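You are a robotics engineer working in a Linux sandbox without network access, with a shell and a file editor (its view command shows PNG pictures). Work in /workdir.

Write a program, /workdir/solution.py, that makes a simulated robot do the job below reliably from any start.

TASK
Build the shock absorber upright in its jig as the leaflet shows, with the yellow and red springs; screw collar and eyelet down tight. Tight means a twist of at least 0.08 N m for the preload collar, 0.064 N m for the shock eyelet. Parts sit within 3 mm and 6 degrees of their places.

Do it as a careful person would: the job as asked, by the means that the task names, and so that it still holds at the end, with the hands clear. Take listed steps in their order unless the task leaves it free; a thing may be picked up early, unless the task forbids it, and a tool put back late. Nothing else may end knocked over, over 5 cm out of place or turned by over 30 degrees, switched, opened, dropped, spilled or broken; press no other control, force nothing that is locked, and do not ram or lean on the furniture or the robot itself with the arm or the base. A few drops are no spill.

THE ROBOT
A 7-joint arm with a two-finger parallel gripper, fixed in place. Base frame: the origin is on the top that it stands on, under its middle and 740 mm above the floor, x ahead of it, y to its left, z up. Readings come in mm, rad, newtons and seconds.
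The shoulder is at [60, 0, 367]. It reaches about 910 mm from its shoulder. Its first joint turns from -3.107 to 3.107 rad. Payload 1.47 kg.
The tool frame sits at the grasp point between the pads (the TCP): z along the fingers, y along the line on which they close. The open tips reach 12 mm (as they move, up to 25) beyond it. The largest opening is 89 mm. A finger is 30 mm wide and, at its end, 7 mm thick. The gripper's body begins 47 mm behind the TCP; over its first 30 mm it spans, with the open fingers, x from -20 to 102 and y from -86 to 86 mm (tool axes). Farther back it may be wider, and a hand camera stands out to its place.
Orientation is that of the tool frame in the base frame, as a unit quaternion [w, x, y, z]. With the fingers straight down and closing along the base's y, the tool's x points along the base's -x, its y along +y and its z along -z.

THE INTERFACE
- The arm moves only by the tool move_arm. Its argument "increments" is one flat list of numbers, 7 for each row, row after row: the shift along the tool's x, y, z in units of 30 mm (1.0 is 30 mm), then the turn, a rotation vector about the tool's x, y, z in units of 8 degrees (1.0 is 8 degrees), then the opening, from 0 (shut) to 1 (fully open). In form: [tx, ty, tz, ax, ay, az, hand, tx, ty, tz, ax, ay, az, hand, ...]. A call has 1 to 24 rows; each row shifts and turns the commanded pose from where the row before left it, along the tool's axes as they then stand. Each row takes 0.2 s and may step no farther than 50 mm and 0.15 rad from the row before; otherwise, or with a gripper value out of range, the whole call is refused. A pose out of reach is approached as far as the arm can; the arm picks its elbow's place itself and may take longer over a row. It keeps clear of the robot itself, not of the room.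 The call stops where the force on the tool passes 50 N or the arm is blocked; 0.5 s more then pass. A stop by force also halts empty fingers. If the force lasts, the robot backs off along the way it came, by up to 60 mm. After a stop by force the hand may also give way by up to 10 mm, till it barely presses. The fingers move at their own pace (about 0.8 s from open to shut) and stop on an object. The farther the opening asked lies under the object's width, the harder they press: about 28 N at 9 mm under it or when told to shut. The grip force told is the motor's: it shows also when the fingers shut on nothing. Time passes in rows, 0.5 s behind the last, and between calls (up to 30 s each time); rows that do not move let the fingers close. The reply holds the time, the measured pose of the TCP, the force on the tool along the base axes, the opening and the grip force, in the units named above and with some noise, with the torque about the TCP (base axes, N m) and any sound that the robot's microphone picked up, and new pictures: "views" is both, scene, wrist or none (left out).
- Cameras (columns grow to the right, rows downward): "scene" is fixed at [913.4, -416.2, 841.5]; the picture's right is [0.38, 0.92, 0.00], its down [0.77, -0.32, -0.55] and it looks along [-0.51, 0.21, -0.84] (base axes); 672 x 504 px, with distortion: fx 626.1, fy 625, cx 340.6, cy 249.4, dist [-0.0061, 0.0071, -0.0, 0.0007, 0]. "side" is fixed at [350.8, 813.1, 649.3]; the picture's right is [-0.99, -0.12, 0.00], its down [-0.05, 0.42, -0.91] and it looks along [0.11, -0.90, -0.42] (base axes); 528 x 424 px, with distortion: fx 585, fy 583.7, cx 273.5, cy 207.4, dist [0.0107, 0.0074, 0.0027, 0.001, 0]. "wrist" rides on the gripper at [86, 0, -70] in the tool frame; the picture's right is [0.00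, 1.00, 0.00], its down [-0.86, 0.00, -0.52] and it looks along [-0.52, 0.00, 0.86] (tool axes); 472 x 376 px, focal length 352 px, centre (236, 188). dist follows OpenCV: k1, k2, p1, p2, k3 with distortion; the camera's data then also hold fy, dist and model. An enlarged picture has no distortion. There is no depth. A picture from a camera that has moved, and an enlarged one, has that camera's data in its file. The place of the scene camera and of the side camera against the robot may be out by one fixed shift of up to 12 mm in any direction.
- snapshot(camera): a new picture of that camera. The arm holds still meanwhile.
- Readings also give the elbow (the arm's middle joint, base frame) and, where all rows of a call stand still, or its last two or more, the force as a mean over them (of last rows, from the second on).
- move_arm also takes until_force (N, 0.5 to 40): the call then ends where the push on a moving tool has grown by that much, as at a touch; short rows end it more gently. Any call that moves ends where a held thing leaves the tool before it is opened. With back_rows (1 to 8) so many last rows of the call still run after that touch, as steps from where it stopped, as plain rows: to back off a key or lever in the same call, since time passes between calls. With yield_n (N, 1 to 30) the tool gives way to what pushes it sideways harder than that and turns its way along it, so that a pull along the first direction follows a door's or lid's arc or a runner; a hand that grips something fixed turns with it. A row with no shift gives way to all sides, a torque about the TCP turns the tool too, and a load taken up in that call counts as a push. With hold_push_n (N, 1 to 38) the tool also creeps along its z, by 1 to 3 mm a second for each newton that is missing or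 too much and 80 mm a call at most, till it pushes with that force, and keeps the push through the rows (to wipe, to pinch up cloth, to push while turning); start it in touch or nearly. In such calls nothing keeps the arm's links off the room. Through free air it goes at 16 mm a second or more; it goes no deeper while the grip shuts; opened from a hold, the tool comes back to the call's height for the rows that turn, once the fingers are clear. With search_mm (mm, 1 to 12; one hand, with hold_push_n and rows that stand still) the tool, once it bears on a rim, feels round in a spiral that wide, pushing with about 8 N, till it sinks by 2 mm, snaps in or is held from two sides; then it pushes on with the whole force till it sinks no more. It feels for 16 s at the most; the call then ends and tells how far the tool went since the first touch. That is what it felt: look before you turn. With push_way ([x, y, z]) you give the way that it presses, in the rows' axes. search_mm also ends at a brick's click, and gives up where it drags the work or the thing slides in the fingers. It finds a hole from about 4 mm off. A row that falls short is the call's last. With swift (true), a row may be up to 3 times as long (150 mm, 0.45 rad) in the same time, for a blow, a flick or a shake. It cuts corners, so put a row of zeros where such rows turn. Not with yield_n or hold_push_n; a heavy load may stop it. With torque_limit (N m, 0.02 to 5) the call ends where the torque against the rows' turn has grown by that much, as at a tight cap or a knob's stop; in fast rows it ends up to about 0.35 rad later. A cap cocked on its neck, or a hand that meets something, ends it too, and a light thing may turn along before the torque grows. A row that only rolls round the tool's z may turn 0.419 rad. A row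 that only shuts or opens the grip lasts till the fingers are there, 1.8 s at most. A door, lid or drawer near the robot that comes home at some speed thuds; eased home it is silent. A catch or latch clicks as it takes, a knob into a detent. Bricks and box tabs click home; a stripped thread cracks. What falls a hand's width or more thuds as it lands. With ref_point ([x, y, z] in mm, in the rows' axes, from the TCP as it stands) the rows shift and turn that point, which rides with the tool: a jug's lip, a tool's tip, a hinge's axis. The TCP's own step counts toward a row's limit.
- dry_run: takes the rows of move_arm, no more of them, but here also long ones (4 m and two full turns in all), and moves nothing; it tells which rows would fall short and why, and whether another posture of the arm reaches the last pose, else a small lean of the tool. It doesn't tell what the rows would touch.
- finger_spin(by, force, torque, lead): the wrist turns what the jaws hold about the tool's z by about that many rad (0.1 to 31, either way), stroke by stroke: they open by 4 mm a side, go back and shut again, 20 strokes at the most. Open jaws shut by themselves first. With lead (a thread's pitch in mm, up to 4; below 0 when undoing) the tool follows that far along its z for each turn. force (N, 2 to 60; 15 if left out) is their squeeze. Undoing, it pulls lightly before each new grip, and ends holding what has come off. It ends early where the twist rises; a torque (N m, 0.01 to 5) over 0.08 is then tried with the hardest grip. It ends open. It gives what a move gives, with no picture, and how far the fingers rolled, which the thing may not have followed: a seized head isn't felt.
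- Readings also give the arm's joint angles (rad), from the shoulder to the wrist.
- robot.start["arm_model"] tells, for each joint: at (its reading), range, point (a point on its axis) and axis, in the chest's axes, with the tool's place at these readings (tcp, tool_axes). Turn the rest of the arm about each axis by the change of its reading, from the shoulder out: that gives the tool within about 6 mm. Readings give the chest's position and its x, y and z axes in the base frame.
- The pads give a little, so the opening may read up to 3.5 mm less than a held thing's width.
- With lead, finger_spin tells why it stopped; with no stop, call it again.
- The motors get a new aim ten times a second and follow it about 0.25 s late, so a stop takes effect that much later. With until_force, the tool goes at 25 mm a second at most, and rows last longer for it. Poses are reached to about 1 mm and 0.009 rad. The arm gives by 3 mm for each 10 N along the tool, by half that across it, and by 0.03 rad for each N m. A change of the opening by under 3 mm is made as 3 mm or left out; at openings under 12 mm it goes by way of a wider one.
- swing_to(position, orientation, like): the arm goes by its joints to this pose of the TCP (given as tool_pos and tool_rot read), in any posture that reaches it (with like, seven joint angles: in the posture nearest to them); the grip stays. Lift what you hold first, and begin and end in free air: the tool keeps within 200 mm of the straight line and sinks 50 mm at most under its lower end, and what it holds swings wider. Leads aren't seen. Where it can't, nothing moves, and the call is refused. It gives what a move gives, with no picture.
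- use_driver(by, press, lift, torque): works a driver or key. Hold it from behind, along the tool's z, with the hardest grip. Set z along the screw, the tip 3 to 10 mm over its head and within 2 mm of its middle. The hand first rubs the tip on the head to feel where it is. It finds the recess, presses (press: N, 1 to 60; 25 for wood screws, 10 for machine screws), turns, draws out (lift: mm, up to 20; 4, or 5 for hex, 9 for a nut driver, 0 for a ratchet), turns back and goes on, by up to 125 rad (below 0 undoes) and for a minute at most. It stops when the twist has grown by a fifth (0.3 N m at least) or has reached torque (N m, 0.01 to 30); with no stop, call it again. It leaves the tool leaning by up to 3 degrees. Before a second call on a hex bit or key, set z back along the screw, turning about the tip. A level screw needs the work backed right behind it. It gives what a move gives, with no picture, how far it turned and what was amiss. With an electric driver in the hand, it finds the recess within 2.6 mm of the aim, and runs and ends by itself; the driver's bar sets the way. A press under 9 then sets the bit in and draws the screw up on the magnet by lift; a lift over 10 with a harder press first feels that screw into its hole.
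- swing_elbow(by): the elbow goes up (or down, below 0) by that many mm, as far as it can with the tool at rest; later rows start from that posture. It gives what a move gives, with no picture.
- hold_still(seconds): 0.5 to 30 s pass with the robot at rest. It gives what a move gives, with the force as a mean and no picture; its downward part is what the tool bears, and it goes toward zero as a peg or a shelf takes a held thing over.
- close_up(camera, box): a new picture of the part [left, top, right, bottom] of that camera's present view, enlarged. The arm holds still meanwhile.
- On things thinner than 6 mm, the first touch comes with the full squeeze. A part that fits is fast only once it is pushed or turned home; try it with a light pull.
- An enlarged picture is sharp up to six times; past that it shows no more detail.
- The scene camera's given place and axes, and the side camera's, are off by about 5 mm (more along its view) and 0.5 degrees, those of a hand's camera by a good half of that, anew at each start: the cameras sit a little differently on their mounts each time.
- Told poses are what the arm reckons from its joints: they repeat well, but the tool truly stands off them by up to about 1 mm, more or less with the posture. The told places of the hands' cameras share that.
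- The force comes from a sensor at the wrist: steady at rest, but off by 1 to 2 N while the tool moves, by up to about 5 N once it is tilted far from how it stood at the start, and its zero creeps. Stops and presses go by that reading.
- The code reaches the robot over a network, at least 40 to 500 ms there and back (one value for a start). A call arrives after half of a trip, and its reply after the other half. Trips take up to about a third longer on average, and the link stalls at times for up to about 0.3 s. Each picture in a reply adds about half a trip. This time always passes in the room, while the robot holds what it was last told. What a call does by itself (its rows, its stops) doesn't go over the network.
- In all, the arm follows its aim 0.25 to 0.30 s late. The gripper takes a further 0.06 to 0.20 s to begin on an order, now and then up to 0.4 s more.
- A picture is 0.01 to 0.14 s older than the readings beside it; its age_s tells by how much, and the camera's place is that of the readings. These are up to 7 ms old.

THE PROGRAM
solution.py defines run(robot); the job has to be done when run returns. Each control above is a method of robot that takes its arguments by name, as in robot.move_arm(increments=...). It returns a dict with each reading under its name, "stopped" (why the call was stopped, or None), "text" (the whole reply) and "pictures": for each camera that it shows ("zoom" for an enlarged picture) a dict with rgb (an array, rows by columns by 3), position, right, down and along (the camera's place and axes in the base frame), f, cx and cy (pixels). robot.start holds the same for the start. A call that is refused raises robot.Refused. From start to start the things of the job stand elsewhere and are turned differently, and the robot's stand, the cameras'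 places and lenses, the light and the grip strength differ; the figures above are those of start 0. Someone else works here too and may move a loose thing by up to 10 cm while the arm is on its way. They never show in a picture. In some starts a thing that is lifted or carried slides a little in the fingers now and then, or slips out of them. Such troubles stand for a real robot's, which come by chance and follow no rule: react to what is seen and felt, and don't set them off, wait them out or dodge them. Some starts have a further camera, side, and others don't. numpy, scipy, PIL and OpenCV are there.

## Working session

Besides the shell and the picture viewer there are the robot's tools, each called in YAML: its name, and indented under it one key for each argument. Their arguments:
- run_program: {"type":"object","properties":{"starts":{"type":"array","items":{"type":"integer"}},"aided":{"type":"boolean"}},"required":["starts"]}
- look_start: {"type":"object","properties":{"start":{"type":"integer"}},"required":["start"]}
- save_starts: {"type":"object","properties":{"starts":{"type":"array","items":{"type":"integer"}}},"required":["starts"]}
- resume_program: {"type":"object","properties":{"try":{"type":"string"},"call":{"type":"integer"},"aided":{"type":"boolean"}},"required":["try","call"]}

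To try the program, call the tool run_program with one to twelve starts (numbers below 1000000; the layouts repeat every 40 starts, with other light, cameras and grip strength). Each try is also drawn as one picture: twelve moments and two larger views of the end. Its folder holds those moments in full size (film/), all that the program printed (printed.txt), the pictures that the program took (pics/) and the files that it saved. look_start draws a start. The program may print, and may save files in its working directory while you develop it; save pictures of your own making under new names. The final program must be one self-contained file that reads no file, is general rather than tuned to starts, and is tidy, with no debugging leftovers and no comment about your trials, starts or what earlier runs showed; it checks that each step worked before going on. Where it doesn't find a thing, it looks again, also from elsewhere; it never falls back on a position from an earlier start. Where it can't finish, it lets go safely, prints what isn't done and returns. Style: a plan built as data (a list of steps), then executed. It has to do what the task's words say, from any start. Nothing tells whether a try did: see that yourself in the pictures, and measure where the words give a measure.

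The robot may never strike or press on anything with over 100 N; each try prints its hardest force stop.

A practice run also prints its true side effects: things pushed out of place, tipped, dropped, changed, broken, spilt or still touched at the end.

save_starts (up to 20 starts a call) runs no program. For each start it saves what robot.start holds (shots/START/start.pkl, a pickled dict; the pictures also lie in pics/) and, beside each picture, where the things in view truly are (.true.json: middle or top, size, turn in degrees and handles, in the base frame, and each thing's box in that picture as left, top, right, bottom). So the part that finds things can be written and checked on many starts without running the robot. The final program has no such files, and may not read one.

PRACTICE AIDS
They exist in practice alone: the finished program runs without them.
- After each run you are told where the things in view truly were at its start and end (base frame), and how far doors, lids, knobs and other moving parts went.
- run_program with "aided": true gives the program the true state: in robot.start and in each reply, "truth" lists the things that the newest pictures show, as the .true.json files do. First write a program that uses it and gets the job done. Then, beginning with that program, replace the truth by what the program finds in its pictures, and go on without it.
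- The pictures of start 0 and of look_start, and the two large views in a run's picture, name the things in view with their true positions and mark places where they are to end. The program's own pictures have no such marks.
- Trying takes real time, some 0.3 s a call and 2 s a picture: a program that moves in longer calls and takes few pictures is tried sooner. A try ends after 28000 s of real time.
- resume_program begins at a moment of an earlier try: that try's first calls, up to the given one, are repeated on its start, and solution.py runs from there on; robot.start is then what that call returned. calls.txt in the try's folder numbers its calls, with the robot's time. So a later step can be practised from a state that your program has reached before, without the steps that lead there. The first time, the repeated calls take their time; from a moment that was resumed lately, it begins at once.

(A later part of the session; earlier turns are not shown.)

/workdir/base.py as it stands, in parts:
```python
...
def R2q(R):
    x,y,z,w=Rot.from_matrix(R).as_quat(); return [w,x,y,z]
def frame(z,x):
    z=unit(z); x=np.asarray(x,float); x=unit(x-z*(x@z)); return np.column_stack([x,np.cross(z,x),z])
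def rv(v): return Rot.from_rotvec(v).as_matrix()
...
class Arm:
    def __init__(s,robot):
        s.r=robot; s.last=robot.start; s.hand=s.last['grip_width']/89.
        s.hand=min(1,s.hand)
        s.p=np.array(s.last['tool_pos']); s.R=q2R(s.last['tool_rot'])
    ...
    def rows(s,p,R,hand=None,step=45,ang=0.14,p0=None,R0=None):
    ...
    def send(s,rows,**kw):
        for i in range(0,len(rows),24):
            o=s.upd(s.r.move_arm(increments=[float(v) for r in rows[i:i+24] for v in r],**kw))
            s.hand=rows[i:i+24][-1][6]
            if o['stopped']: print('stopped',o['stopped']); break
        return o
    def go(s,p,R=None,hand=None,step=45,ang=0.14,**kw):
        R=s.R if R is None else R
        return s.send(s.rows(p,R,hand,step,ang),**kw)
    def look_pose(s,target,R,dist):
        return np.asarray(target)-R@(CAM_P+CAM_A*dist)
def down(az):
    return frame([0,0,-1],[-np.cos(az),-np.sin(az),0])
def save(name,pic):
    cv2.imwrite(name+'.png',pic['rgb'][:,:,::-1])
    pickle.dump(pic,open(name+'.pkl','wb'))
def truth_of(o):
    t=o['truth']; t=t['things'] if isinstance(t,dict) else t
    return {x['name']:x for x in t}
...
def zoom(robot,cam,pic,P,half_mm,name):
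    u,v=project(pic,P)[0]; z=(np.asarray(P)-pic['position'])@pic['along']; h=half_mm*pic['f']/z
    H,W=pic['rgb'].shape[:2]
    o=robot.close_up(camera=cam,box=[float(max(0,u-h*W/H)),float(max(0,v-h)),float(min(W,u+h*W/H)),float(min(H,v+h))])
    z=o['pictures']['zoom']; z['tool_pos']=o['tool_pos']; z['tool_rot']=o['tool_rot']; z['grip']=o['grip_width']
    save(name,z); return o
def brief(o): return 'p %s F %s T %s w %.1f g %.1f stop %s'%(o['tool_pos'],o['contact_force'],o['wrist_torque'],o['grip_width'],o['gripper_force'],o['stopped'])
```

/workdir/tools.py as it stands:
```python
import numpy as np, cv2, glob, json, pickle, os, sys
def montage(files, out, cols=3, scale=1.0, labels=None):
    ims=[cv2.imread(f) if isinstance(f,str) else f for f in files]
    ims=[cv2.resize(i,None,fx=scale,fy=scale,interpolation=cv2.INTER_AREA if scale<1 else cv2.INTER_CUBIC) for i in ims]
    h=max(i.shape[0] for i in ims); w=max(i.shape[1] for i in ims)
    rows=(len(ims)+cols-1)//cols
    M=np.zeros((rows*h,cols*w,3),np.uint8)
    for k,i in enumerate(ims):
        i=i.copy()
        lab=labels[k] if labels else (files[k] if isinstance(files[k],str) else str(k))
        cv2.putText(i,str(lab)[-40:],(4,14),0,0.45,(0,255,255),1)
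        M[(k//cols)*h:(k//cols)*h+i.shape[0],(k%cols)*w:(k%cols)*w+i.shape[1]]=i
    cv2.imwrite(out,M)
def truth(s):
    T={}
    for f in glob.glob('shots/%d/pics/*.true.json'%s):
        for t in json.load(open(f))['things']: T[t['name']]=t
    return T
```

run_program:
  starts: [7]
  aided: true

```text
start 7: the program crashed; ended at 7 s after 4 calls; force stops 0; side effects: none; picture: runs/004_start7/film.png
truly, at the start (base frame, mm): shock body middle [628.0, 236.0, 26.0], turned -90.0 degrees; short spring middle [630.0, 13.0, 26.0], turned -22.0 degrees; spring coupler middle [428.0, 284.0, 15.0], turned 99.0 degrees; long red spring middle [266.0, 299.0, 43.0], turned -175.0 degrees; spring cup middle [308.0, 32.0, 15.0], turned 102.0 degrees; preload collar middle [546.0, 100.0, 15.0], turned 36.0 degrees; shock eyelet middle [272.0, 213.0, 14.0], turned 49.0 degrees; shock kit board middle [450.0, 160.0, 12.0], turned 180.0 degrees; long green spring middle [240.0, 100.0, 43.0], turned 180.0 degrees; shock jig middle [450.0, 125.0, 28.0], turned 180.0 degrees
truly, at the end (base frame, mm): shock body middle [628.0, 236.0, 26.0], turned -90.0 degrees; short spring middle [630.0, 13.0, 26.0], turned -22.0 degrees; spring coupler middle [428.0, 284.0, 15.0], turned 99.0 degrees; long red spring middle [266.0, 299.0, 43.0], turned -175.0 degrees; spring cup middle [308.0, 32.0, 15.0], turned 102.0 degrees; preload collar middle [546.0, 100.0, 15.0], turned 36.0 degrees; shock eyelet middle [272.0, 213.0, 14.0], turned 49.0 degrees
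{'position': array([-13.3, 837.1, 448.6]), 'right': array([-0.7725, -0.635 ,  0.    ]), 'down': array([-0.2389,  0.2907, -0.9265]), 'along': array([ 0.5883, -0.7158, -0.3763]), 'f': 506.9, 'cx': 273.5, 'cy': 207.4, 'fy': 505.8, 'dist': array([0.0107, 0.0074, 0.0027, 0.001 , 0.    ]), 'model': 'radial', 'age_s': 0.084}
p [268.8, 493.1, 267.4] F [0.7, -0.2, 0.4] T [0.01, 0.09, 0.02] w 88.9 g 0.0 stop None [1.525, 0.223, -0.501, 2.026, 0.623, 0.876, 1.527]
Traceback (most recent call last):
  File "solution.py", line 70, in run
    a.send([[0]*6+[h]]*2); zoom(robot,'side',S,a.p-a.R[:,2]*30,70,'g_x%d'%(h*100))
                           ~~~~^^^^^^^^^^^^^^^^^^^^^^^^^^^^^^^^^^^^^^^^^^^^^^^^^^^
  File "solution.py", line 55, in zoom
    z=o['pictures']['zoom']; z['tool_pos']=o['tool_pos']; z['tool_rot']=o['tool_rot']; z['grip']=o['grip_width']
                                           ~^^^^^^^^^^^^
KeyError: 'tool_pos'
```

```bash
cd /workdir; python3 - <<'EOF'
for f in ('base.py','solution.py'):
    s=open(f).read()
    s=s.replace("z['tool_pos']=o['tool_pos']; z['tool_rot']=o['tool_rot']; z['grip']=o['grip_width']","L=Arm.cur.last; z['tool_pos']=L['tool_pos']; z['tool_rot']=L['tool_rot']; z['grip']=L['grip_width']")
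    s=s.replace("s.r=robot; s.last","Arm.cur=s; s.r=robot; s.last")
    open(f,'w').write(s)
EOF
```

```text
(no output)
```

run_program:
  starts: [7]
  aided: true

```text
start 7: the program crashed; ended at 168 s after 126 calls; force stops 0; side effects: shock eyelet is still touched; picture: runs/005_start7/film.png
truly, at the start (base frame, mm): shock body middle [628.0, 236.0, 26.0], turned -90.0 degrees; short spring middle [630.0, 13.0, 26.0], turned -22.0 degrees; spring coupler middle [428.0, 284.0, 15.0], turned 99.0 degrees; long red spring middle [266.0, 299.0, 43.0], turned -175.0 degrees; spring cup middle [308.0, 32.0, 15.0], turned 102.0 degrees; preload collar middle [546.0, 100.0, 15.0], turned 36.0 degrees; shock eyelet middle [272.0, 213.0, 14.0], turned 49.0 degrees; shock kit board middle [450.0, 160.0, 12.0], turned 180.0 degrees; long green spring middle [240.0, 100.0, 43.0], turned 180.0 degrees; shock jig middle [450.0, 125.0, 28.0], turned 180.0 degrees
truly, at the end (base frame, mm): shock body middle [628.0, 236.0, 26.0], turned -90.0 degrees; short spring middle [630.0, 13.0, 26.0], turned -22.0 degrees; spring coupler middle [428.0, 284.0, 15.0], turned 98.0 degrees; long red spring middle [267.0, 298.0, 43.0], turned -176.0 degrees; spring cup middle [308.0, 33.0, 15.0], turned 101.0 degrees; preload collar middle [546.0, 100.0, 15.0], turned 35.0 degrees; shock eyelet middle [167.0, 616.0, 316.0], turned -49.0 degrees
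[0.3, -0.1, 0.1] T [0.03, 0.06, 0.0] w 37.6 g 27.6 stop None [-0.391, -0.815, 0.525, 2.859, 0.429, 1.068, 0.557]
p [630.6, 12.6, 249.5] F [0.0, -0.1, -0.2] T [0.01, 0.0, 0.01] w 62.3 g 0.1 stop None [0.087, 0.41, -0.077, 1.728, 0.04, 1.007, 0.784]
short spring p [629.3, 12.8, 48.4] F [0.3, 0.1, 0.5] T [0.04, 0.02, 0.01] w 36.1 g 27.9 stop None
p [181.9, 600.8, 324.5] F [0.8, 0.1, 0.3] T [-0.03, 0.1, 0.03] w 36.1 g 28.2 stop None [1.243, 0.328, 0.037, 1.709, 0.382, 0.918, 1.957]
p [630.6, 11.7, 250.8] F [0.8, -0.4, -0.2] T [0.07, 0.12, 0.0] w 36.1 g 28.5 stop None [0.621, 0.513, -0.721, 1.716, 0.382, 1.059, 0.559]
p [265.9, 299.1, 250.2] F [0.4, -0.1, 0.0] T [0.03, 0.06, 0.01] w 61.9 g 0.1 stop None [0.719, -0.258, 0.244, 2.539, 0.086, 0.855, 1.688]
long red spring p [266.2, 298.6, 79.4] F [0.3, -0.3, 0.4] T [0.0, 0.1, 0.0] w 35.7 g 27.5 stop None
p [180.7, 601.7, 325.1] F [0.6, 0.0, 0.5] T [-0.03, 0.05, 0.02] w 35.7 g 28.1 stop None [1.248, 0.333, 0.031, 1.702, 0.394, 0.927, 1.95]
p [266.8, 298.6, 250.2] F [0.3, -0.4, -0.2] T [0.07, 0.04, 0.01] w 35.7 g 28.2 stop None [-0.117, -0.499, 1.044, 2.513, 0.529, 0.963, 1.33]
stopped stopped in row 1: the force on the tool changed by as much as was asked; the commanded pose now lies on the row's line, as far along as the tool got
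p [272.2, 212.7, 249.7] F [0.2, 0.0, -0.1] T [0.01, 0.02, 0.02] w 62.7 g 0.0 stop None [0.024, -0.658, 0.752, 2.712, 0.518, 1.004, 1.086]
shock eyelet p [272.3, 212.7, 35.2] F [0.5, 0.2, -0.2] T [-0.02, 0.08, 0.01] w 20.9 g 27.4 stop None
p [181.2, 601.4, 324.5] F [0.3, -0.1, 0.3] T [-0.01, 0.04, 0.02] w 20.9 g 27.7 stop None [0.36, 0.623, 1.145, 1.709, -0.337, 0.908, -2.3]
Traceback (most recent call last):
  File "solution.py", line 95, in run
    swing([c[0],c[1],250],R)
    ~~~~~^^^^^^^^^^^^^^^^^^^
  File "solution.py", line 67, in swing
    o=a.upd(robot.swing_to(position=[float(v) for v in p],orientation=R2q(R))); print(brief(o),o['joint angles']); a.go(p,R)
            ~~~~~~~~~~~~~~^^^^^^^^^^^^^^^^^^^^^^^^^^^^^^^^^^^^^^^^^^^^^^^^^^^
Refused: it found no way there; nothing moved
```

```bash
cd /workdir; cat runs/005_start7/printed.txt | head -14 | cut -c1-200; python3 -c "
from tools import *
d='runs/005_start7/'
montage([d+'g_%s.png'%k for k in ('x100','x50','x0','X','Y','y')],'tmp/m0.png',cols=3)
montage(sorted(glob.glob(d+'s_*.png'))+sorted(glob.glob(d+'u_*.png')),'tmp/m1.png',cols=4,scale=0.95)
"
```

```text
{'position': array([-13.3, 837.1, 448.6]), 'right': array([-0.7725, -0.635 ,  0.    ]), 'down': array([-0.2389,  0.2907, -0.9265]), 'along': array([ 0.5883, -0.7158, -0.3763]), 'f': 506.9, 'cx': 273.5
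p [269.6, 493.8, 267.7] F [0.5, 0.0, 0.6] T [-0.03, 0.05, 0.02] w 88.9 g 0.0 stop None [1.525, 0.229, -0.504, 2.018, 0.628, 0.885, 1.525]
p [546.4, 99.6, 249.7] F [0.2, -0.1, 0.0] T [0.01, 0.04, 0.0] w 44.1 g 0.0 stop None [-0.052, 0.18, 0.267, 2.059, -0.063, 0.908, 1.035]
preload collar p [546.6, 100.5, 33.0] F [0.6, 0.2, 1.2] T [0.02, 0.0, 0.0] w 40.3 g 27.3 stop None
p [179.3, 601.5, 324.2] F [0.5, 0.1, 0.3] T [-0.04, 0.06, 0.01] w 40.3 g 27.5 stop None [0.932, 0.354, 0.403, 1.714, 0.225, 0.89, 2.056]
p [545.7, 101.1, 249.8] F [0.1, 0.0, -0.4] T [0.0, 0.04, 0.0] w 40.3 g 27.8 stop None [0.627, 0.195, -0.443, 2.053, 0.11, 0.92, 0.911]
p [427.4, 284.2, 249.8] F [0.4, -0.4, -0.1] T [0.06, 0.06, 0.01] w 62.3 g 0.0 stop None [0.866, 0.08, -0.211, 2.183, 0.019, 0.881, 1.429]
spring coupler p [427.9, 283.2, 31.9] F [0.1, 0.0, 0.1] T [-0.01, 0.03, 0.0] w 37.6 g 27.3 stop None
p [178.8, 601.8, 325.3] F [0.7, 0.6, 0.2] T [-0.1, 0.1, 0.05] w 37.6 g 27.6 stop None [1.25, 0.333, 0.031, 1.698, 0.389, 0.932, 1.955]
p [427.9, 283.6, 250.0] F [0.1, -0.2, 0.3] T [0.04, 0.02, 0.0] w 37.6 g 28.1 stop None [0.785, 0.079, -0.131, 2.183, 0.014, 0.88, 1.429]
p [308.1, 31.0, 249.6] F [0.3, -0.5, -0.3] T [0.08, 0.05, 0.0] w 62.3 g 0.1 stop None [0.08, -0.723, 0.044, 2.88, 0.038, 0.984, 0.878]
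spring cup p [308.2, 32.0, 33.3] F [0.2, 0.0, 0.1] T [-0.01, 0.04, 0.0] w 37.6 g 28.0 stop None
p [180.4, 601.1, 324.2] F [0.8, -0.3, 0.5] T [0.02, 0.09, 0.02] w 37.6 g 27.8 stop None [1.145, 0.333, 0.152, 1.709, 0.342, 0.913, 1.977]
p [307.8, 31.6, 250.4] F [0.3, -0.1, 0.1] T [0.03, 0.06, 0.0] w 37.6 g 27.6 stop None [-0.391, -0.815, 0.525, 2.859, 0.429, 1.068, 0.557]
```

View /workdir/tmp/m0.png

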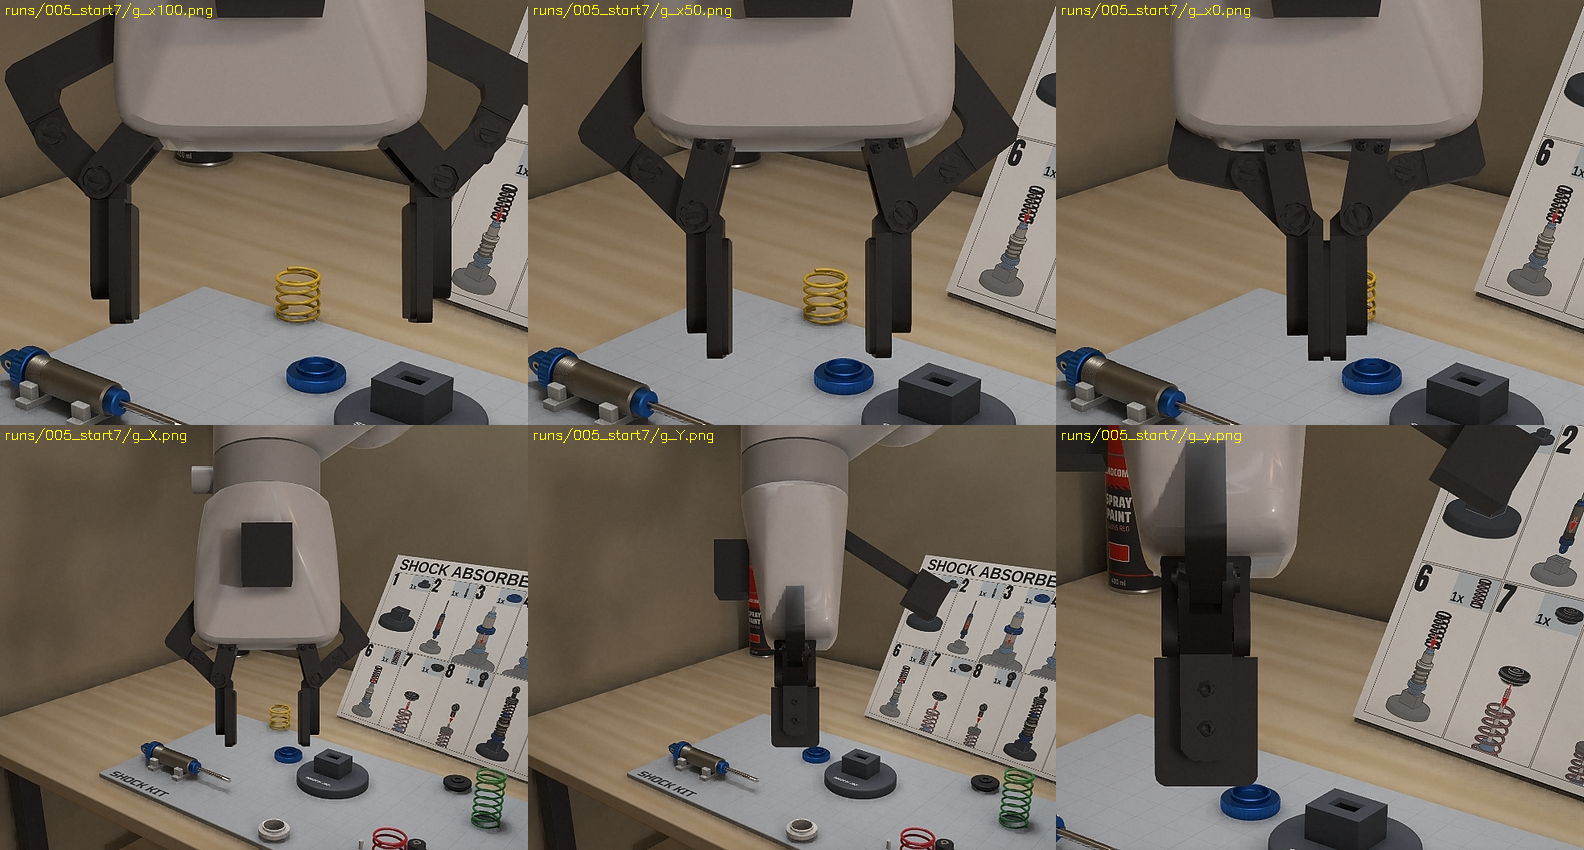

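View /workdir/tmp/m1.png

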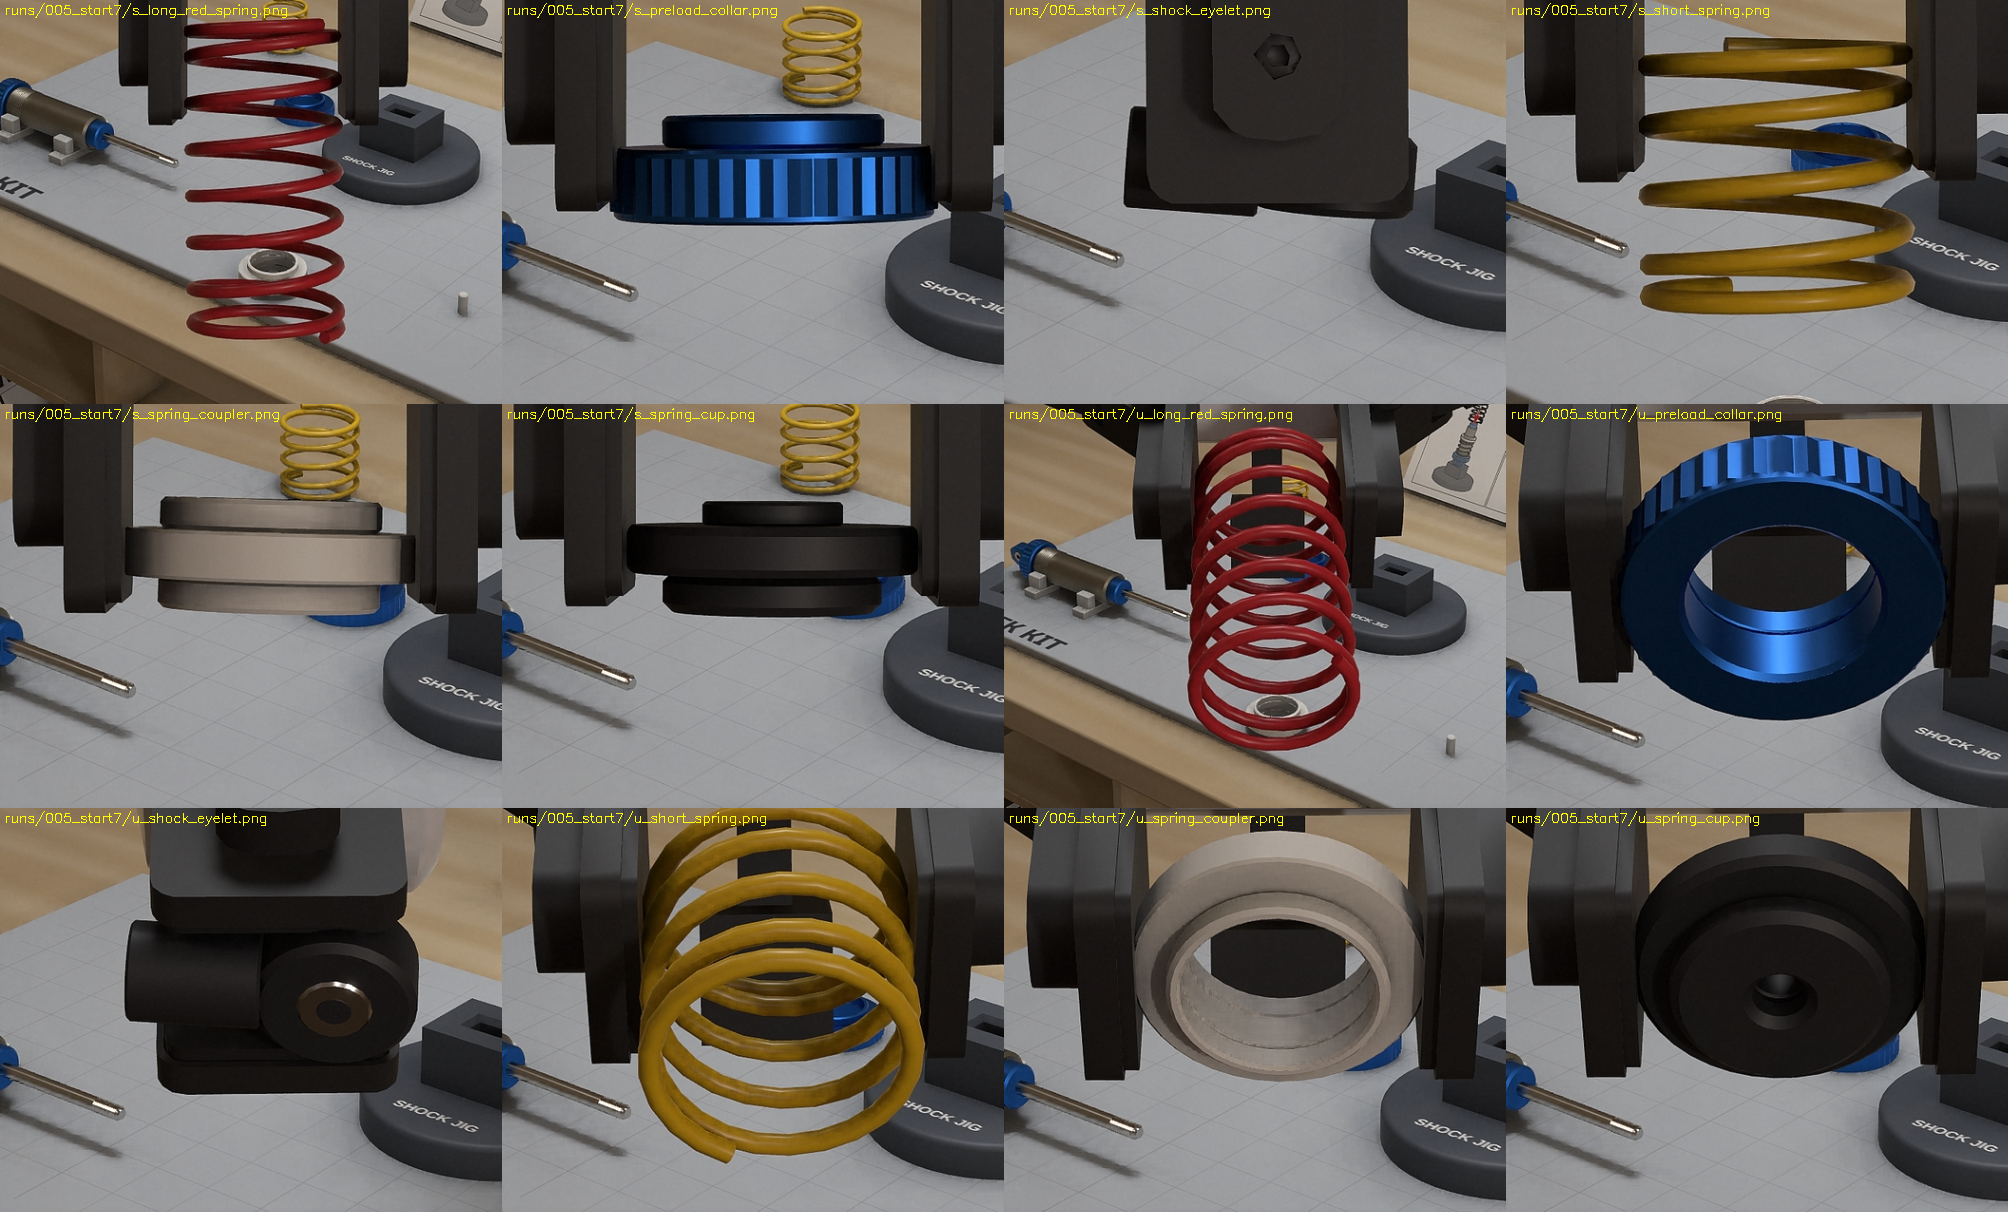

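```bash
cd /workdir; cat >> tools.py <<'EOF'
def proj(pic,P):
    d=np.asarray(P,float)-pic['position']; z=d@pic['along']
    return np.stack([pic['cx']+pic['f']*(d@pic['right'])/z,pic['cy']+pic.get('fy',pic['f'])*(d@pic['down'])/z],-1)
def rect(pic,o,ex,ey,xr,yr,s=6,grid=10,gain=1.0):
    xs=np.arange(xr[0],xr[1],1/s); ys=np.arange(yr[0],yr[1],1/s)
    P=np.asarray(o,float)+xs[None,:,None]*np.asarray(ex,float)+ys[:,None,None]*np.asarray(ey,float)
    uv=proj(pic,P).astype(np.float32)
    im=cv2.remap(np.ascontiguousarray(pic['rgb'][:,:,::-1]),uv[...,0],uv[...,1],cv2.INTER_CUBIC)
    im=(255*(im/255.)**(1/gain)).astype(np.uint8)
    if grid:
        for x in range(int(np.ceil(xr[0]/grid))*grid,int(xr[1]),grid):
            c=int(round((x-xr[0])*s)); im[::4,c]=(0,255,255); cv2.putText(im,str(x),(c+2,im.shape[0]-4),0,0.4,(0,255,0),1)
        for y in range(int(np.ceil(yr[0]/grid))*grid,int(yr[1]),grid):
            c=int(round((y-yr[0])*s)); im[c,::4]=(0,255,255); cv2.putText(im,str(y),(2,c-2),0,0.4,(0,255,0),1)
    return im
def lp(f): return pickle.load(open(f,'rb'))
def loadpic(f):
    p=json.load(open(f.replace('.png','.json')))
    for k in ('position','right','down','along'): p[k]=np.array(p[k],float)
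    p['rgb']=np.ascontiguousarray(cv2.imread(f)[:,:,::-1]); return p
EOF
cat base.py > solution.py; cat >> solution.py <<'EOF'
def tilted(az,th):
    # camera toward horizontal direction az+pi; th>0: wrist leans toward the camera side (camera low)
    return down(az)@rv([0,-th,0])
def run(robot):
    a=Arm(robot)
    T=truth_of(robot.start)
    print(a.last['joint angles'])
    for p,R in [([166,145,170],down(0)),([166,145,40],down(0)),([166,145,170],down(np.pi*0.9)),([199,145,80],down(np.pi*0.9)),([628,236,40],down(0)@rv([0,0.8,0]))]:
        o=robot.dry_run(increments=[float(v) for r in a.rows(np.array(p),R,step=1000,ang=10) for v in r]); print(o)
    c=np.array(T['shock body']['centre'])
    R=frame([0.5157,0,-0.8568],[-1,0,0]); R=down(0)@rv([0,np.radians(31),0]); print(R@CAM_A)
    for k,dx in enumerate((-60,0,60)):
        a.go(a.look_pose(c+[dx,0,0],R,220),R)
        o=robot.snapshot(camera='wrist'); zoom(robot,'wrist',o['pictures']['wrist'],c+[dx,0,0],35,'b%d'%k)
    c2=np.array(T['shock jig']['centre'])+[0,0,20]
    a.go(a.look_pose(c2,R,200),R)
    o=robot.snapshot(camera='wrist'); zoom(robot,'wrist',o['pictures']['wrist'],c2,32,'j0'); zoom(robot,'wrist',o['pictures']['wrist'],c2,65,'j1')
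    R=down(-np.pi/2)@rv([0,np.radians(-25),0]); print(R@CAM_A)
    a.go(a.look_pose(c2,R,260),R)
    o=robot.snapshot(camera='wrist'); zoom(robot,'wrist',o['pictures']['wrist'],c2-[0,0,20],55,'j2')
    a.go(a.look_pose(c+[55,0,0],R,260),R)
    o=robot.snapshot(camera='wrist'); zoom(robot,'wrist',o['pictures']['wrist'],c+[55,0,0],35,'b3')
    print(o)
EOF
```

```text
(no output)
```

run_program:
  starts: [7]
  aided: true

```text
start 7: the program ran to its end; ended at 12 s after 24 calls; force stops 0; side effects: none; picture: runs/006_start7/film.png
truly, at the start (base frame, mm): shock body middle [628.0, 236.0, 26.0], turned -90.0 degrees; short spring middle [630.0, 13.0, 26.0], turned -22.0 degrees; spring coupler middle [428.0, 284.0, 15.0], turned 99.0 degrees; long red spring middle [266.0, 299.0, 43.0], turned -175.0 degrees; spring cup middle [308.0, 32.0, 15.0], turned 102.0 degrees; preload collar middle [546.0, 100.0, 15.0], turned 36.0 degrees; shock eyelet middle [272.0, 213.0, 14.0], turned 49.0 degrees; shock kit board middle [450.0, 160.0, 12.0], turned 180.0 degrees; long green spring middle [240.0, 100.0, 43.0], turned 180.0 degrees; shock jig middle [450.0, 125.0, 28.0], turned 180.0 degrees
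truly, at the end (base frame, mm): shock body middle [628.0, 236.0, 26.0], turned -90.0 degrees; short spring middle [630.0, 13.0, 26.0], turned -22.0 degrees; spring coupler middle [428.0, 284.0, 15.0], turned 99.0 degrees; long red spring middle [266.0, 299.0, 43.0], turned -175.0 degrees; spring cup middle [308.0, 32.0, 15.0], turned 102.0 degrees; preload collar middle [546.0, 100.0, 15.0], turned 36.0 degrees; shock eyelet middle [272.0, 213.0, 14.0], turned 49.0 degrees; shock kit board middle [450.0, 160.0, 12.0], turned 180.0 degrees; shock jig middle [450.0, 125.0, 28.0], turned 180.0 degrees
], 'size': [30.0, 30.0, 176.0], 'yaw': -90.0, 'tilt': 90, 'foot_top_z': [9.0, 42.0]}, {'name': 'short spring', 'centre': [630.0, 13.0, 26.0], 'size': [36.0, 36.0, 35.0], 'yaw': -22.0, 'tilt': 0, 'foot_top_z': [8.0, 43.0]}, {'name': 'spring coupler', 'centre': [428.0, 284.0, 15.0], 'size': [38.0, 38.0, 14.0], 'yaw': 99.0, 'tilt': 0, 'foot_top_z': [8.0, 22.0]}, {'name': 'long red spring', 'centre': [266.0, 299.0, 43.0], 'size': [36.0, 36.0, 70.0], 'yaw': -175.0, 'tilt': 0, 'foot_top_z': [8.0, 78.0]}, {'name': 'spring cup', 'centre': [308.0, 32.0, 15.0], 'size': [38.0, 38.0, 14.0], 'yaw': 102.0, 'tilt': 0, 'foot_top_z': [8.0, 22.0]}, {'name': 'preload collar', 'centre': [546.0, 100.0, 15.0], 'size': [41.0, 41.0, 13.0], 'yaw': 36.0, 'tilt': 0, 'foot_top_z': [8.0, 21.0]}, {'name': 'shock eyelet', 'centre': [272.0, 213.0, 14.0], 'size': [21.0, 13.0, 37.0], 'yaw': 49.0, 'tilt': 94, 'foot_top_z': [6.0, 22.0]}, {'name': 'shock kit board', 'centre': [450.0, 160.0, 12.0], 'size': [560.0, 300.0, 24.0], 'yaw': 180.0, 'tilt': 0, 'foot_top_z': [0.0, 24.0]}, {'name': 'shock jig', 'centre': [450.0, 125.0, 28.0], 'size': [100.0, 100.0, 40.0], 'yaw': 180.0, 'tilt': 0, 'foot_top_z': [8.0, 48.0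]}], 'pictures': {'wrist': {'position': array([640.1, 431.8, 175. ]), 'right': array([ 1.0e+00, -8.0e-04, -4.8e-03]), 'down': array([ 0.0036, -0.559 ,  0.8292]), 'along': array([-0.0033, -0.8292, -0.559 ]), 'f': 351.6, 'cx': 236.0, 'cy': 188.0, 'age_s': 0.044, 'rgb': array([[[110,  92,  74],
        [ 91,  74,  56],
        [ 93,  76,  58],
        ...,
        [127, 107,  87],
        [126, 106,  86],
        [127, 108,  87]],

       [[ 95,  78,  60],
        [ 94,  77,  59],
        [ 95,  77,  59],
        ...,
        [126, 106,  86],
        [127, 107,  86],
        [128, 109,  88]],

       [[ 95,  79,  60],
        [ 96,  79,  60],
        [ 96,  79,  60],
        ...,
        [126, 108,  87],
        [126, 106,  85],
        [127, 107,  86]],

       ...,

       [[  6,   5,   3],
        [  6,   3,   3],
        [  7,   5,   4],
        ...,
        [  6,   5,   5],
        [  8,   6,   4],
        [  7,   4,   5]],

       [[  6,   6,   4],
        [  5,   3,   3],
        [  7,   5,   6],
        ...,
        [  7,   5,   4],
        [  8,   6,   4],
        [  7,   5,   5]],

       [[  7,   6,   5],
        [  7,   6,   5],
        [  8,   7,   7],
        ...,
        [  4,   2,   2],
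        [  6,   4,   2],
        [  6,   4,   3]]], shape=(376, 472, 3), dtype=uint8)}}}
```

```bash
cd /workdir; head -8 runs/006_start7/printed.txt | cut -c1-700; python3 -c "
from tools import *
d='runs/006_start7/'
ims=[rect(lp(d+'b%d.pkl'%k),[628,236,26],[1,0,0],[0,-1,0],(dx-35,dx+35),(-25,25),s=8,gain=1.3) for k,dx in enumerate((-60,0,60))]
ims.append(rect(lp(d+'j0.pkl'),[450,125,48],[1,0,0],[0,-1,0],(-35,35),(-25,25),s=8,gain=2))
ims.append(rect(lp(d+'j2.pkl'),[450,125,0],[-1,0,0],[0,0,-1],(-70,70),(-90,20),s=4,gain=1.8))
ims.append(rect(lp(d+'b3.pkl'),[628,236,26],[1,0,0],[0,0,-1],(25,95),(-25,25),s=8,gain=1.3))
montage(ims,'tmp/m0.png',cols=3)
"
```

```text
[0.686, -0.134, 0.098, 2.386, 0.019, 0.894, -2.379]
{'stopped': None, 'text': 'every row is in reach', 'every row is in reach': '', 'truth': [{'name': 'shock body', 'centre': [628.0, 236.0, 26.0], 'size': [30.0, 30.0, 176.0], 'yaw': -90.0, 'tilt': 90, 'foot_top_z': [9.0, 42.0]}, {'name': 'short spring', 'centre': [630.0, 13.0, 26.0], 'size': [36.0, 36.0, 35.0], 'yaw': -22.0, 'tilt': 0, 'foot_top_z': [8.0, 43.0]}, {'name': 'spring coupler', 'centre': [428.0, 284.0, 15.0], 'size': [38.0, 38.0, 14.0], 'yaw': 99.0, 'tilt': 0, 'foot_top_z': [8.0, 22.0]}, {'name': 'long red spring', 'centre': [266.0, 299.0, 43.0], 'size': [36.0, 36.0, 70.0], 'yaw': -175.0, 'tilt': 0, 'foot_top_z': [8.0, 78.0]}, {'name': 'spring cup', 'centre': [308.0, 32.0, 15.0], 
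{'stopped': None, 'text': "would fall short: row 1 (row 1: the arm would meet the robot's body; short by 7.0 mm and 0.0 rad; no clear posture reaches the last pose from here; it does with the tool turned by [-0.192, 0.192, 0.0] rad about the base axes)", 'would fall short': "row 1 (row 1: the arm would meet the robot's body; short by 7.0 mm and 0.0 rad; no clear posture reaches the last pose from here; it does with the tool turned by [-0.192, 0.192, 0.0] rad about the base axes)", 'truth': [{'name': 'shock body', 'centre': [628.0, 236.0, 26.0], 'size': [30.0, 30.0, 176.0], 'yaw': -90.0, 'tilt': 90, 'foot_top_z': [9.0, 42.0]}, {'name': 'short spring', 'centre': [630.0, 13.0, 26.0], 'size': [3
{'stopped': None, 'text': 'would fall short: row 1 (row 1: joint 2, 7 at its end (1 is at the shoulder); short by 85.0 mm and 0.995 rad; another posture of the arm reaches the last pose)', 'would fall short': 'row 1 (row 1: joint 2, 7 at its end (1 is at the shoulder); short by 85.0 mm and 0.995 rad; another posture of the arm reaches the last pose)', 'truth': [{'name': 'shock body', 'centre': [628.0, 236.0, 26.0], 'size': [30.0, 30.0, 176.0], 'yaw': -90.0, 'tilt': 90, 'foot_top_z': [9.0, 42.0]}, {'name': 'short spring', 'centre': [630.0, 13.0, 26.0], 'size': [36.0, 36.0, 35.0], 'yaw': -22.0, 'tilt': 0, 'foot_top_z': [8.0, 43.0]}, {'name': 'spring coupler', 'centre': [428.0, 284.0, 15.0], 's
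{'stopped': None, 'text': 'would fall short: row 1 (row 1: joint 2, 7 at its end (1 is at the shoulder); short by 110.0 mm and 1.152 rad; another posture of the arm reaches the last pose)', 'would fall short': 'row 1 (row 1: joint 2, 7 at its end (1 is at the shoulder); short by 110.0 mm and 1.152 rad; another posture of the arm reaches the last pose)', 'truth': [{'name': 'shock body', 'centre': [628.0, 236.0, 26.0], 'size': [30.0, 30.0, 176.0], 'yaw': -90.0, 'tilt': 90, 'foot_top_z': [9.0, 42.0]}, {'name': 'short spring', 'centre': [630.0, 13.0, 26.0], 'size': [36.0, 36.0, 35.0], 'yaw': -22.0, 'tilt': 0, 'foot_top_z': [8.0, 43.0]}, {'name': 'spring coupler', 'centre': [428.0, 284.0, 15.0], 
{'stopped': None, 'text': 'would fall short: row 1 (row 1: the arm is stretched; short by 67.0 mm and 0.157 rad; no clear posture reaches the last pose from here)', 'would fall short': 'row 1 (row 1: the arm is stretched; short by 67.0 mm and 0.157 rad; no clear posture reaches the last pose from here)', 'truth': [{'name': 'shock body', 'centre': [628.0, 236.0, 26.0], 'size': [30.0, 30.0, 176.0], 'yaw': -90.0, 'tilt': 90, 'foot_top_z': [9.0, 42.0]}, {'name': 'short spring', 'centre': [630.0, 13.0, 26.0], 'size': [36.0, 36.0, 35.0], 'yaw': -22.0, 'tilt': 0, 'foot_top_z': [8.0, 43.0]}, {'name': 'spring coupler', 'centre': [428.0, 284.0, 15.0], 'size': [38.0, 38.0, 14.0], 'yaw': 99.0, 'tilt': 0
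[ 7.56534443e-04  0.00000000e+00 -9.99999714e-01]
[ 5.07898002e-17 -8.29460384e-01 -5.58565548e-01]
```

View /workdir/tmp/m0.png

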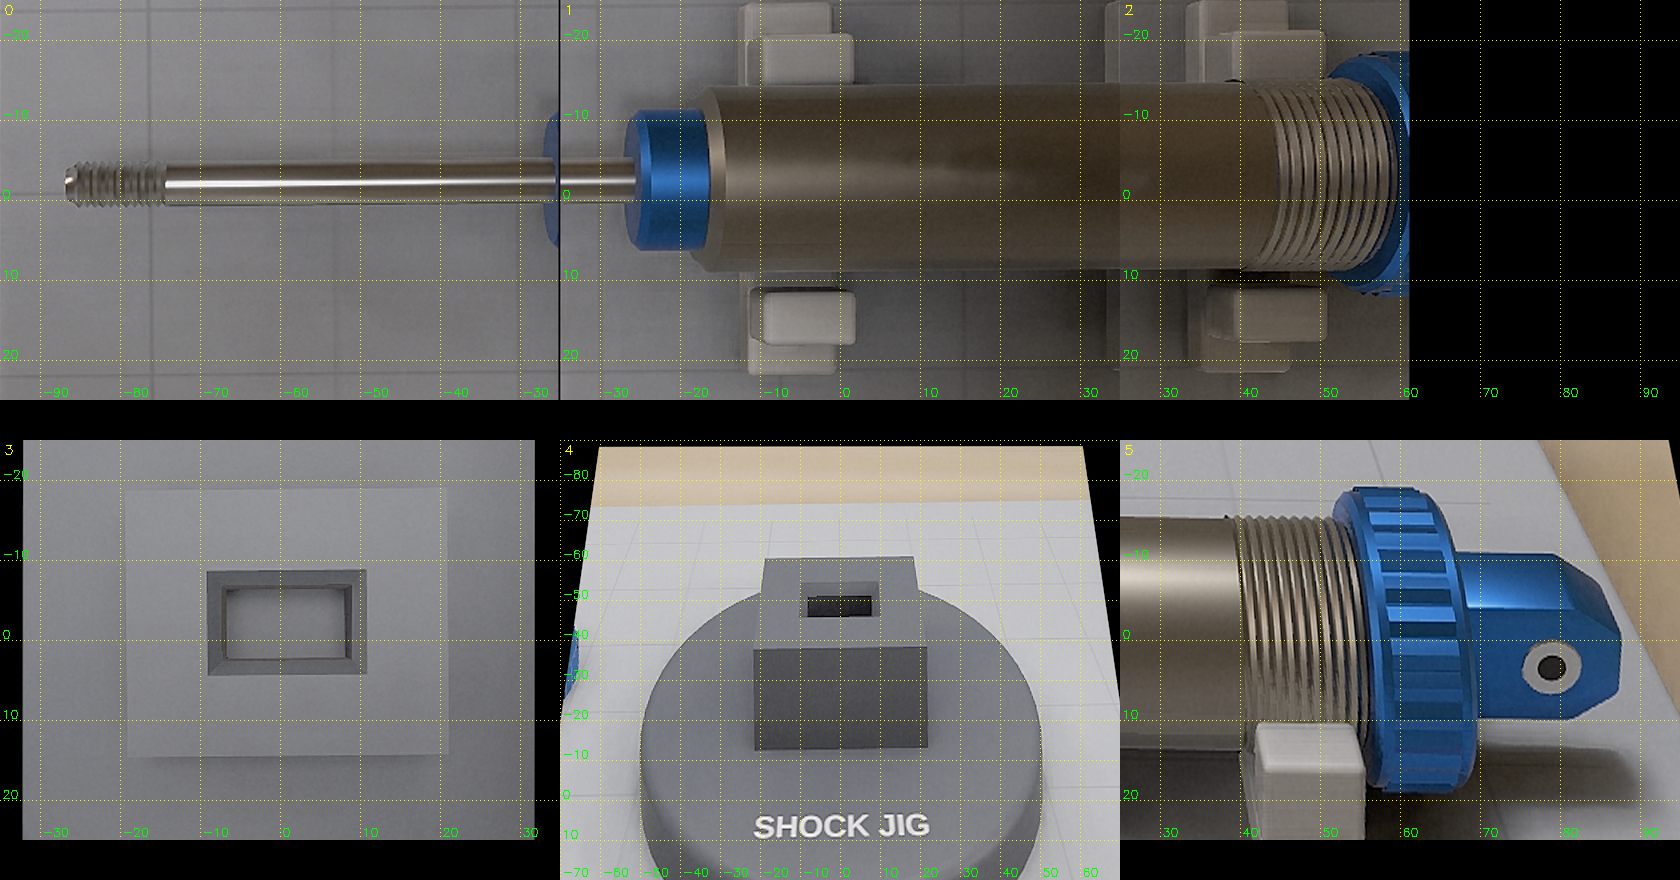

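```bash
cd /workdir; cat >> base.py <<'EOF'
_log=open('log.txt','w')
def log(*a):
    _log.write(' '.join(str(x) for x in a)+'\n'); _log.flush()
_upd=Arm.upd
def upd(s,o):
    _upd(s,o); ex={k:v for k,v in o.items() if k not in('truth','pictures','text','tool_pos','tool_rot','contact_force','wrist_torque','grip_width','gripper_force','stopped','joint angles','elbow','chest position','chest axes','clock')}
    log('  t%.1f'%o['clock'],brief(o)[:170],'q',np.round(o['joint angles'],2).tolist(),ex or ''); return o
Arm.upd=upd
def tilted(az,th):
    # tool points along az (th>0); th>0: camera low
    return down(az)@rv([0,-th,0])
def tr(robot,names,cam='side'):
    o=robot.snapshot(camera=cam); T=truth_of(o)
    for n in names:
        if n in T: log('TRUTH',n,T[n]['centre'],T[n]['yaw'],T[n]['tilt'],T[n]['foot_top_z'])
    return o['pictures'][cam]
def at(a,pt,G,R=None,**kw):
    R=a.R if R is None else R
    return a.go(np.asarray(pt)-R@np.asarray(G,float),R,**kw)
def grip(a,h,n=2,**kw): return a.send([[0]*6+[h]]*n,**kw)
EOF
cat base.py > solution.py; cat >> solution.py <<'EOF'
def run(robot):
    a=Arm(robot)
    T=truth_of(robot.start)
    c=np.array(T['shock body']['centre']); J=np.array(T['shock jig']['centre']); J[2]=0
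    th=np.radians(42); G=np.array([0,0,18.])
    R=tilted(np.pi,-(np.pi/2-th)); R=frame([np.cos(th),0,-np.sin(th)],[0,0,1]); log(R)
    g=c+[24,0,0]
    a.upd(robot.swing_to(position=list(map(float,g+[0,0,200]-R@G)),orientation=R2q(R),like=[0.4,0,0,2,0,0.2,0]))
    at(a,g+[0,0,60],G,R,hand=0.5); at(a,g,G,R,until_force=8); grip(a,0)
    at(a,g+[0,0,40],G,R,step=15); at(a,g+[0,0,200],G,R)
    S=tr(robot,['shock body'])
    R2=frame([np.sin(th),0,-np.cos(th)],[0,0,-1]); log(R2)
    # upright: rod (-x) -> +z, tool then points to -x; or yawed by 180
    Rup=rv([0,np.pi/2,0])@R; log(Rup)
    R2=Rup
    at(a,J+[60,0,220],G,R2)
    at(a,J+[0,0,48+64+10],G,R2)
    S=tr(robot,['shock body']); zoom(robot,'side',S,J+[0,0,110],110,'p0')
    o=robot.snapshot(camera='wrist'); save('p1',o['pictures']['wrist'])
    at(a,J+[0,0,27+64-6],G,R2,until_force=10); grip(a,0,3)
    S=tr(robot,['shock body','shock jig']); zoom(robot,'side',S,J+[0,0,60],50,'p2')
    at(a,a.p+a.R@G-[0,0,12],G,R2,until_force=25); grip(a,0,3)
    S=tr(robot,['shock body','shock jig']); zoom(robot,'side',S,J+[0,0,60],50,'p3')
    grip(a,0.6); a.go(a.p-a.R[:,2]*70)
    S=tr(robot,['shock body','shock jig']); zoom(robot,'side',S,J+[0,0,110],110,'p4')
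EOF
```

```text
(no output)
```

run_program:
  starts: [7]
  aided: true

```text
start 7: the program ran to its end; ended at 25 s after 24 calls; force stops 0; side effects: none; picture: runs/007_start7/film.png
truly, at the start (base frame, mm): shock body middle [628.0, 236.0, 26.0], turned -90.0 degrees; short spring middle [630.0, 13.0, 26.0], turned -22.0 degrees; spring coupler middle [428.0, 284.0, 15.0], turned 99.0 degrees; long red spring middle [266.0, 299.0, 43.0], turned -175.0 degrees; spring cup middle [308.0, 32.0, 15.0], turned 102.0 degrees; preload collar middle [546.0, 100.0, 15.0], turned 36.0 degrees; shock eyelet middle [272.0, 213.0, 14.0], turned 49.0 degrees; shock kit board middle [450.0, 160.0, 12.0], turned 180.0 degrees; long green spring middle [240.0, 100.0, 43.0], turned 180.0 degrees; shock jig middle [450.0, 125.0, 28.0], turned 180.0 degrees
truly, at the end (base frame, mm): shock body middle [450.0, 125.0, 115.0], turned -180.0 degrees; short spring middle [630.0, 13.0, 26.0], turned -22.0 degrees; spring coupler middle [428.0, 284.0, 15.0], turned 99.0 degrees; long red spring middle [266.0, 299.0, 43.0], turned -175.0 degrees; spring cup middle [308.0, 32.0, 15.0], turned 102.0 degrees; preload collar middle [546.0, 100.0, 15.0], turned 36.0 degrees; shock eyelet middle [272.0, 213.0, 14.0], turned 49.0 degrees; shock jig middle [450.0, 125.0, 28.0], turned -180.0 degrees; shock kit board middle [450.0, 160.0, 12.0], turned 180.0 degrees; long green spring middle [240.0, 100.0, 43.0], turned 180.0 degrees; shock leaflet middle [371.0, -166.0, 133.0], turned 173.0 degrees
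stopped stopped in row 1: the force on the tool changed by as much as was asked; the commanded pose now lies on the row's line, as far along as the tool got
```

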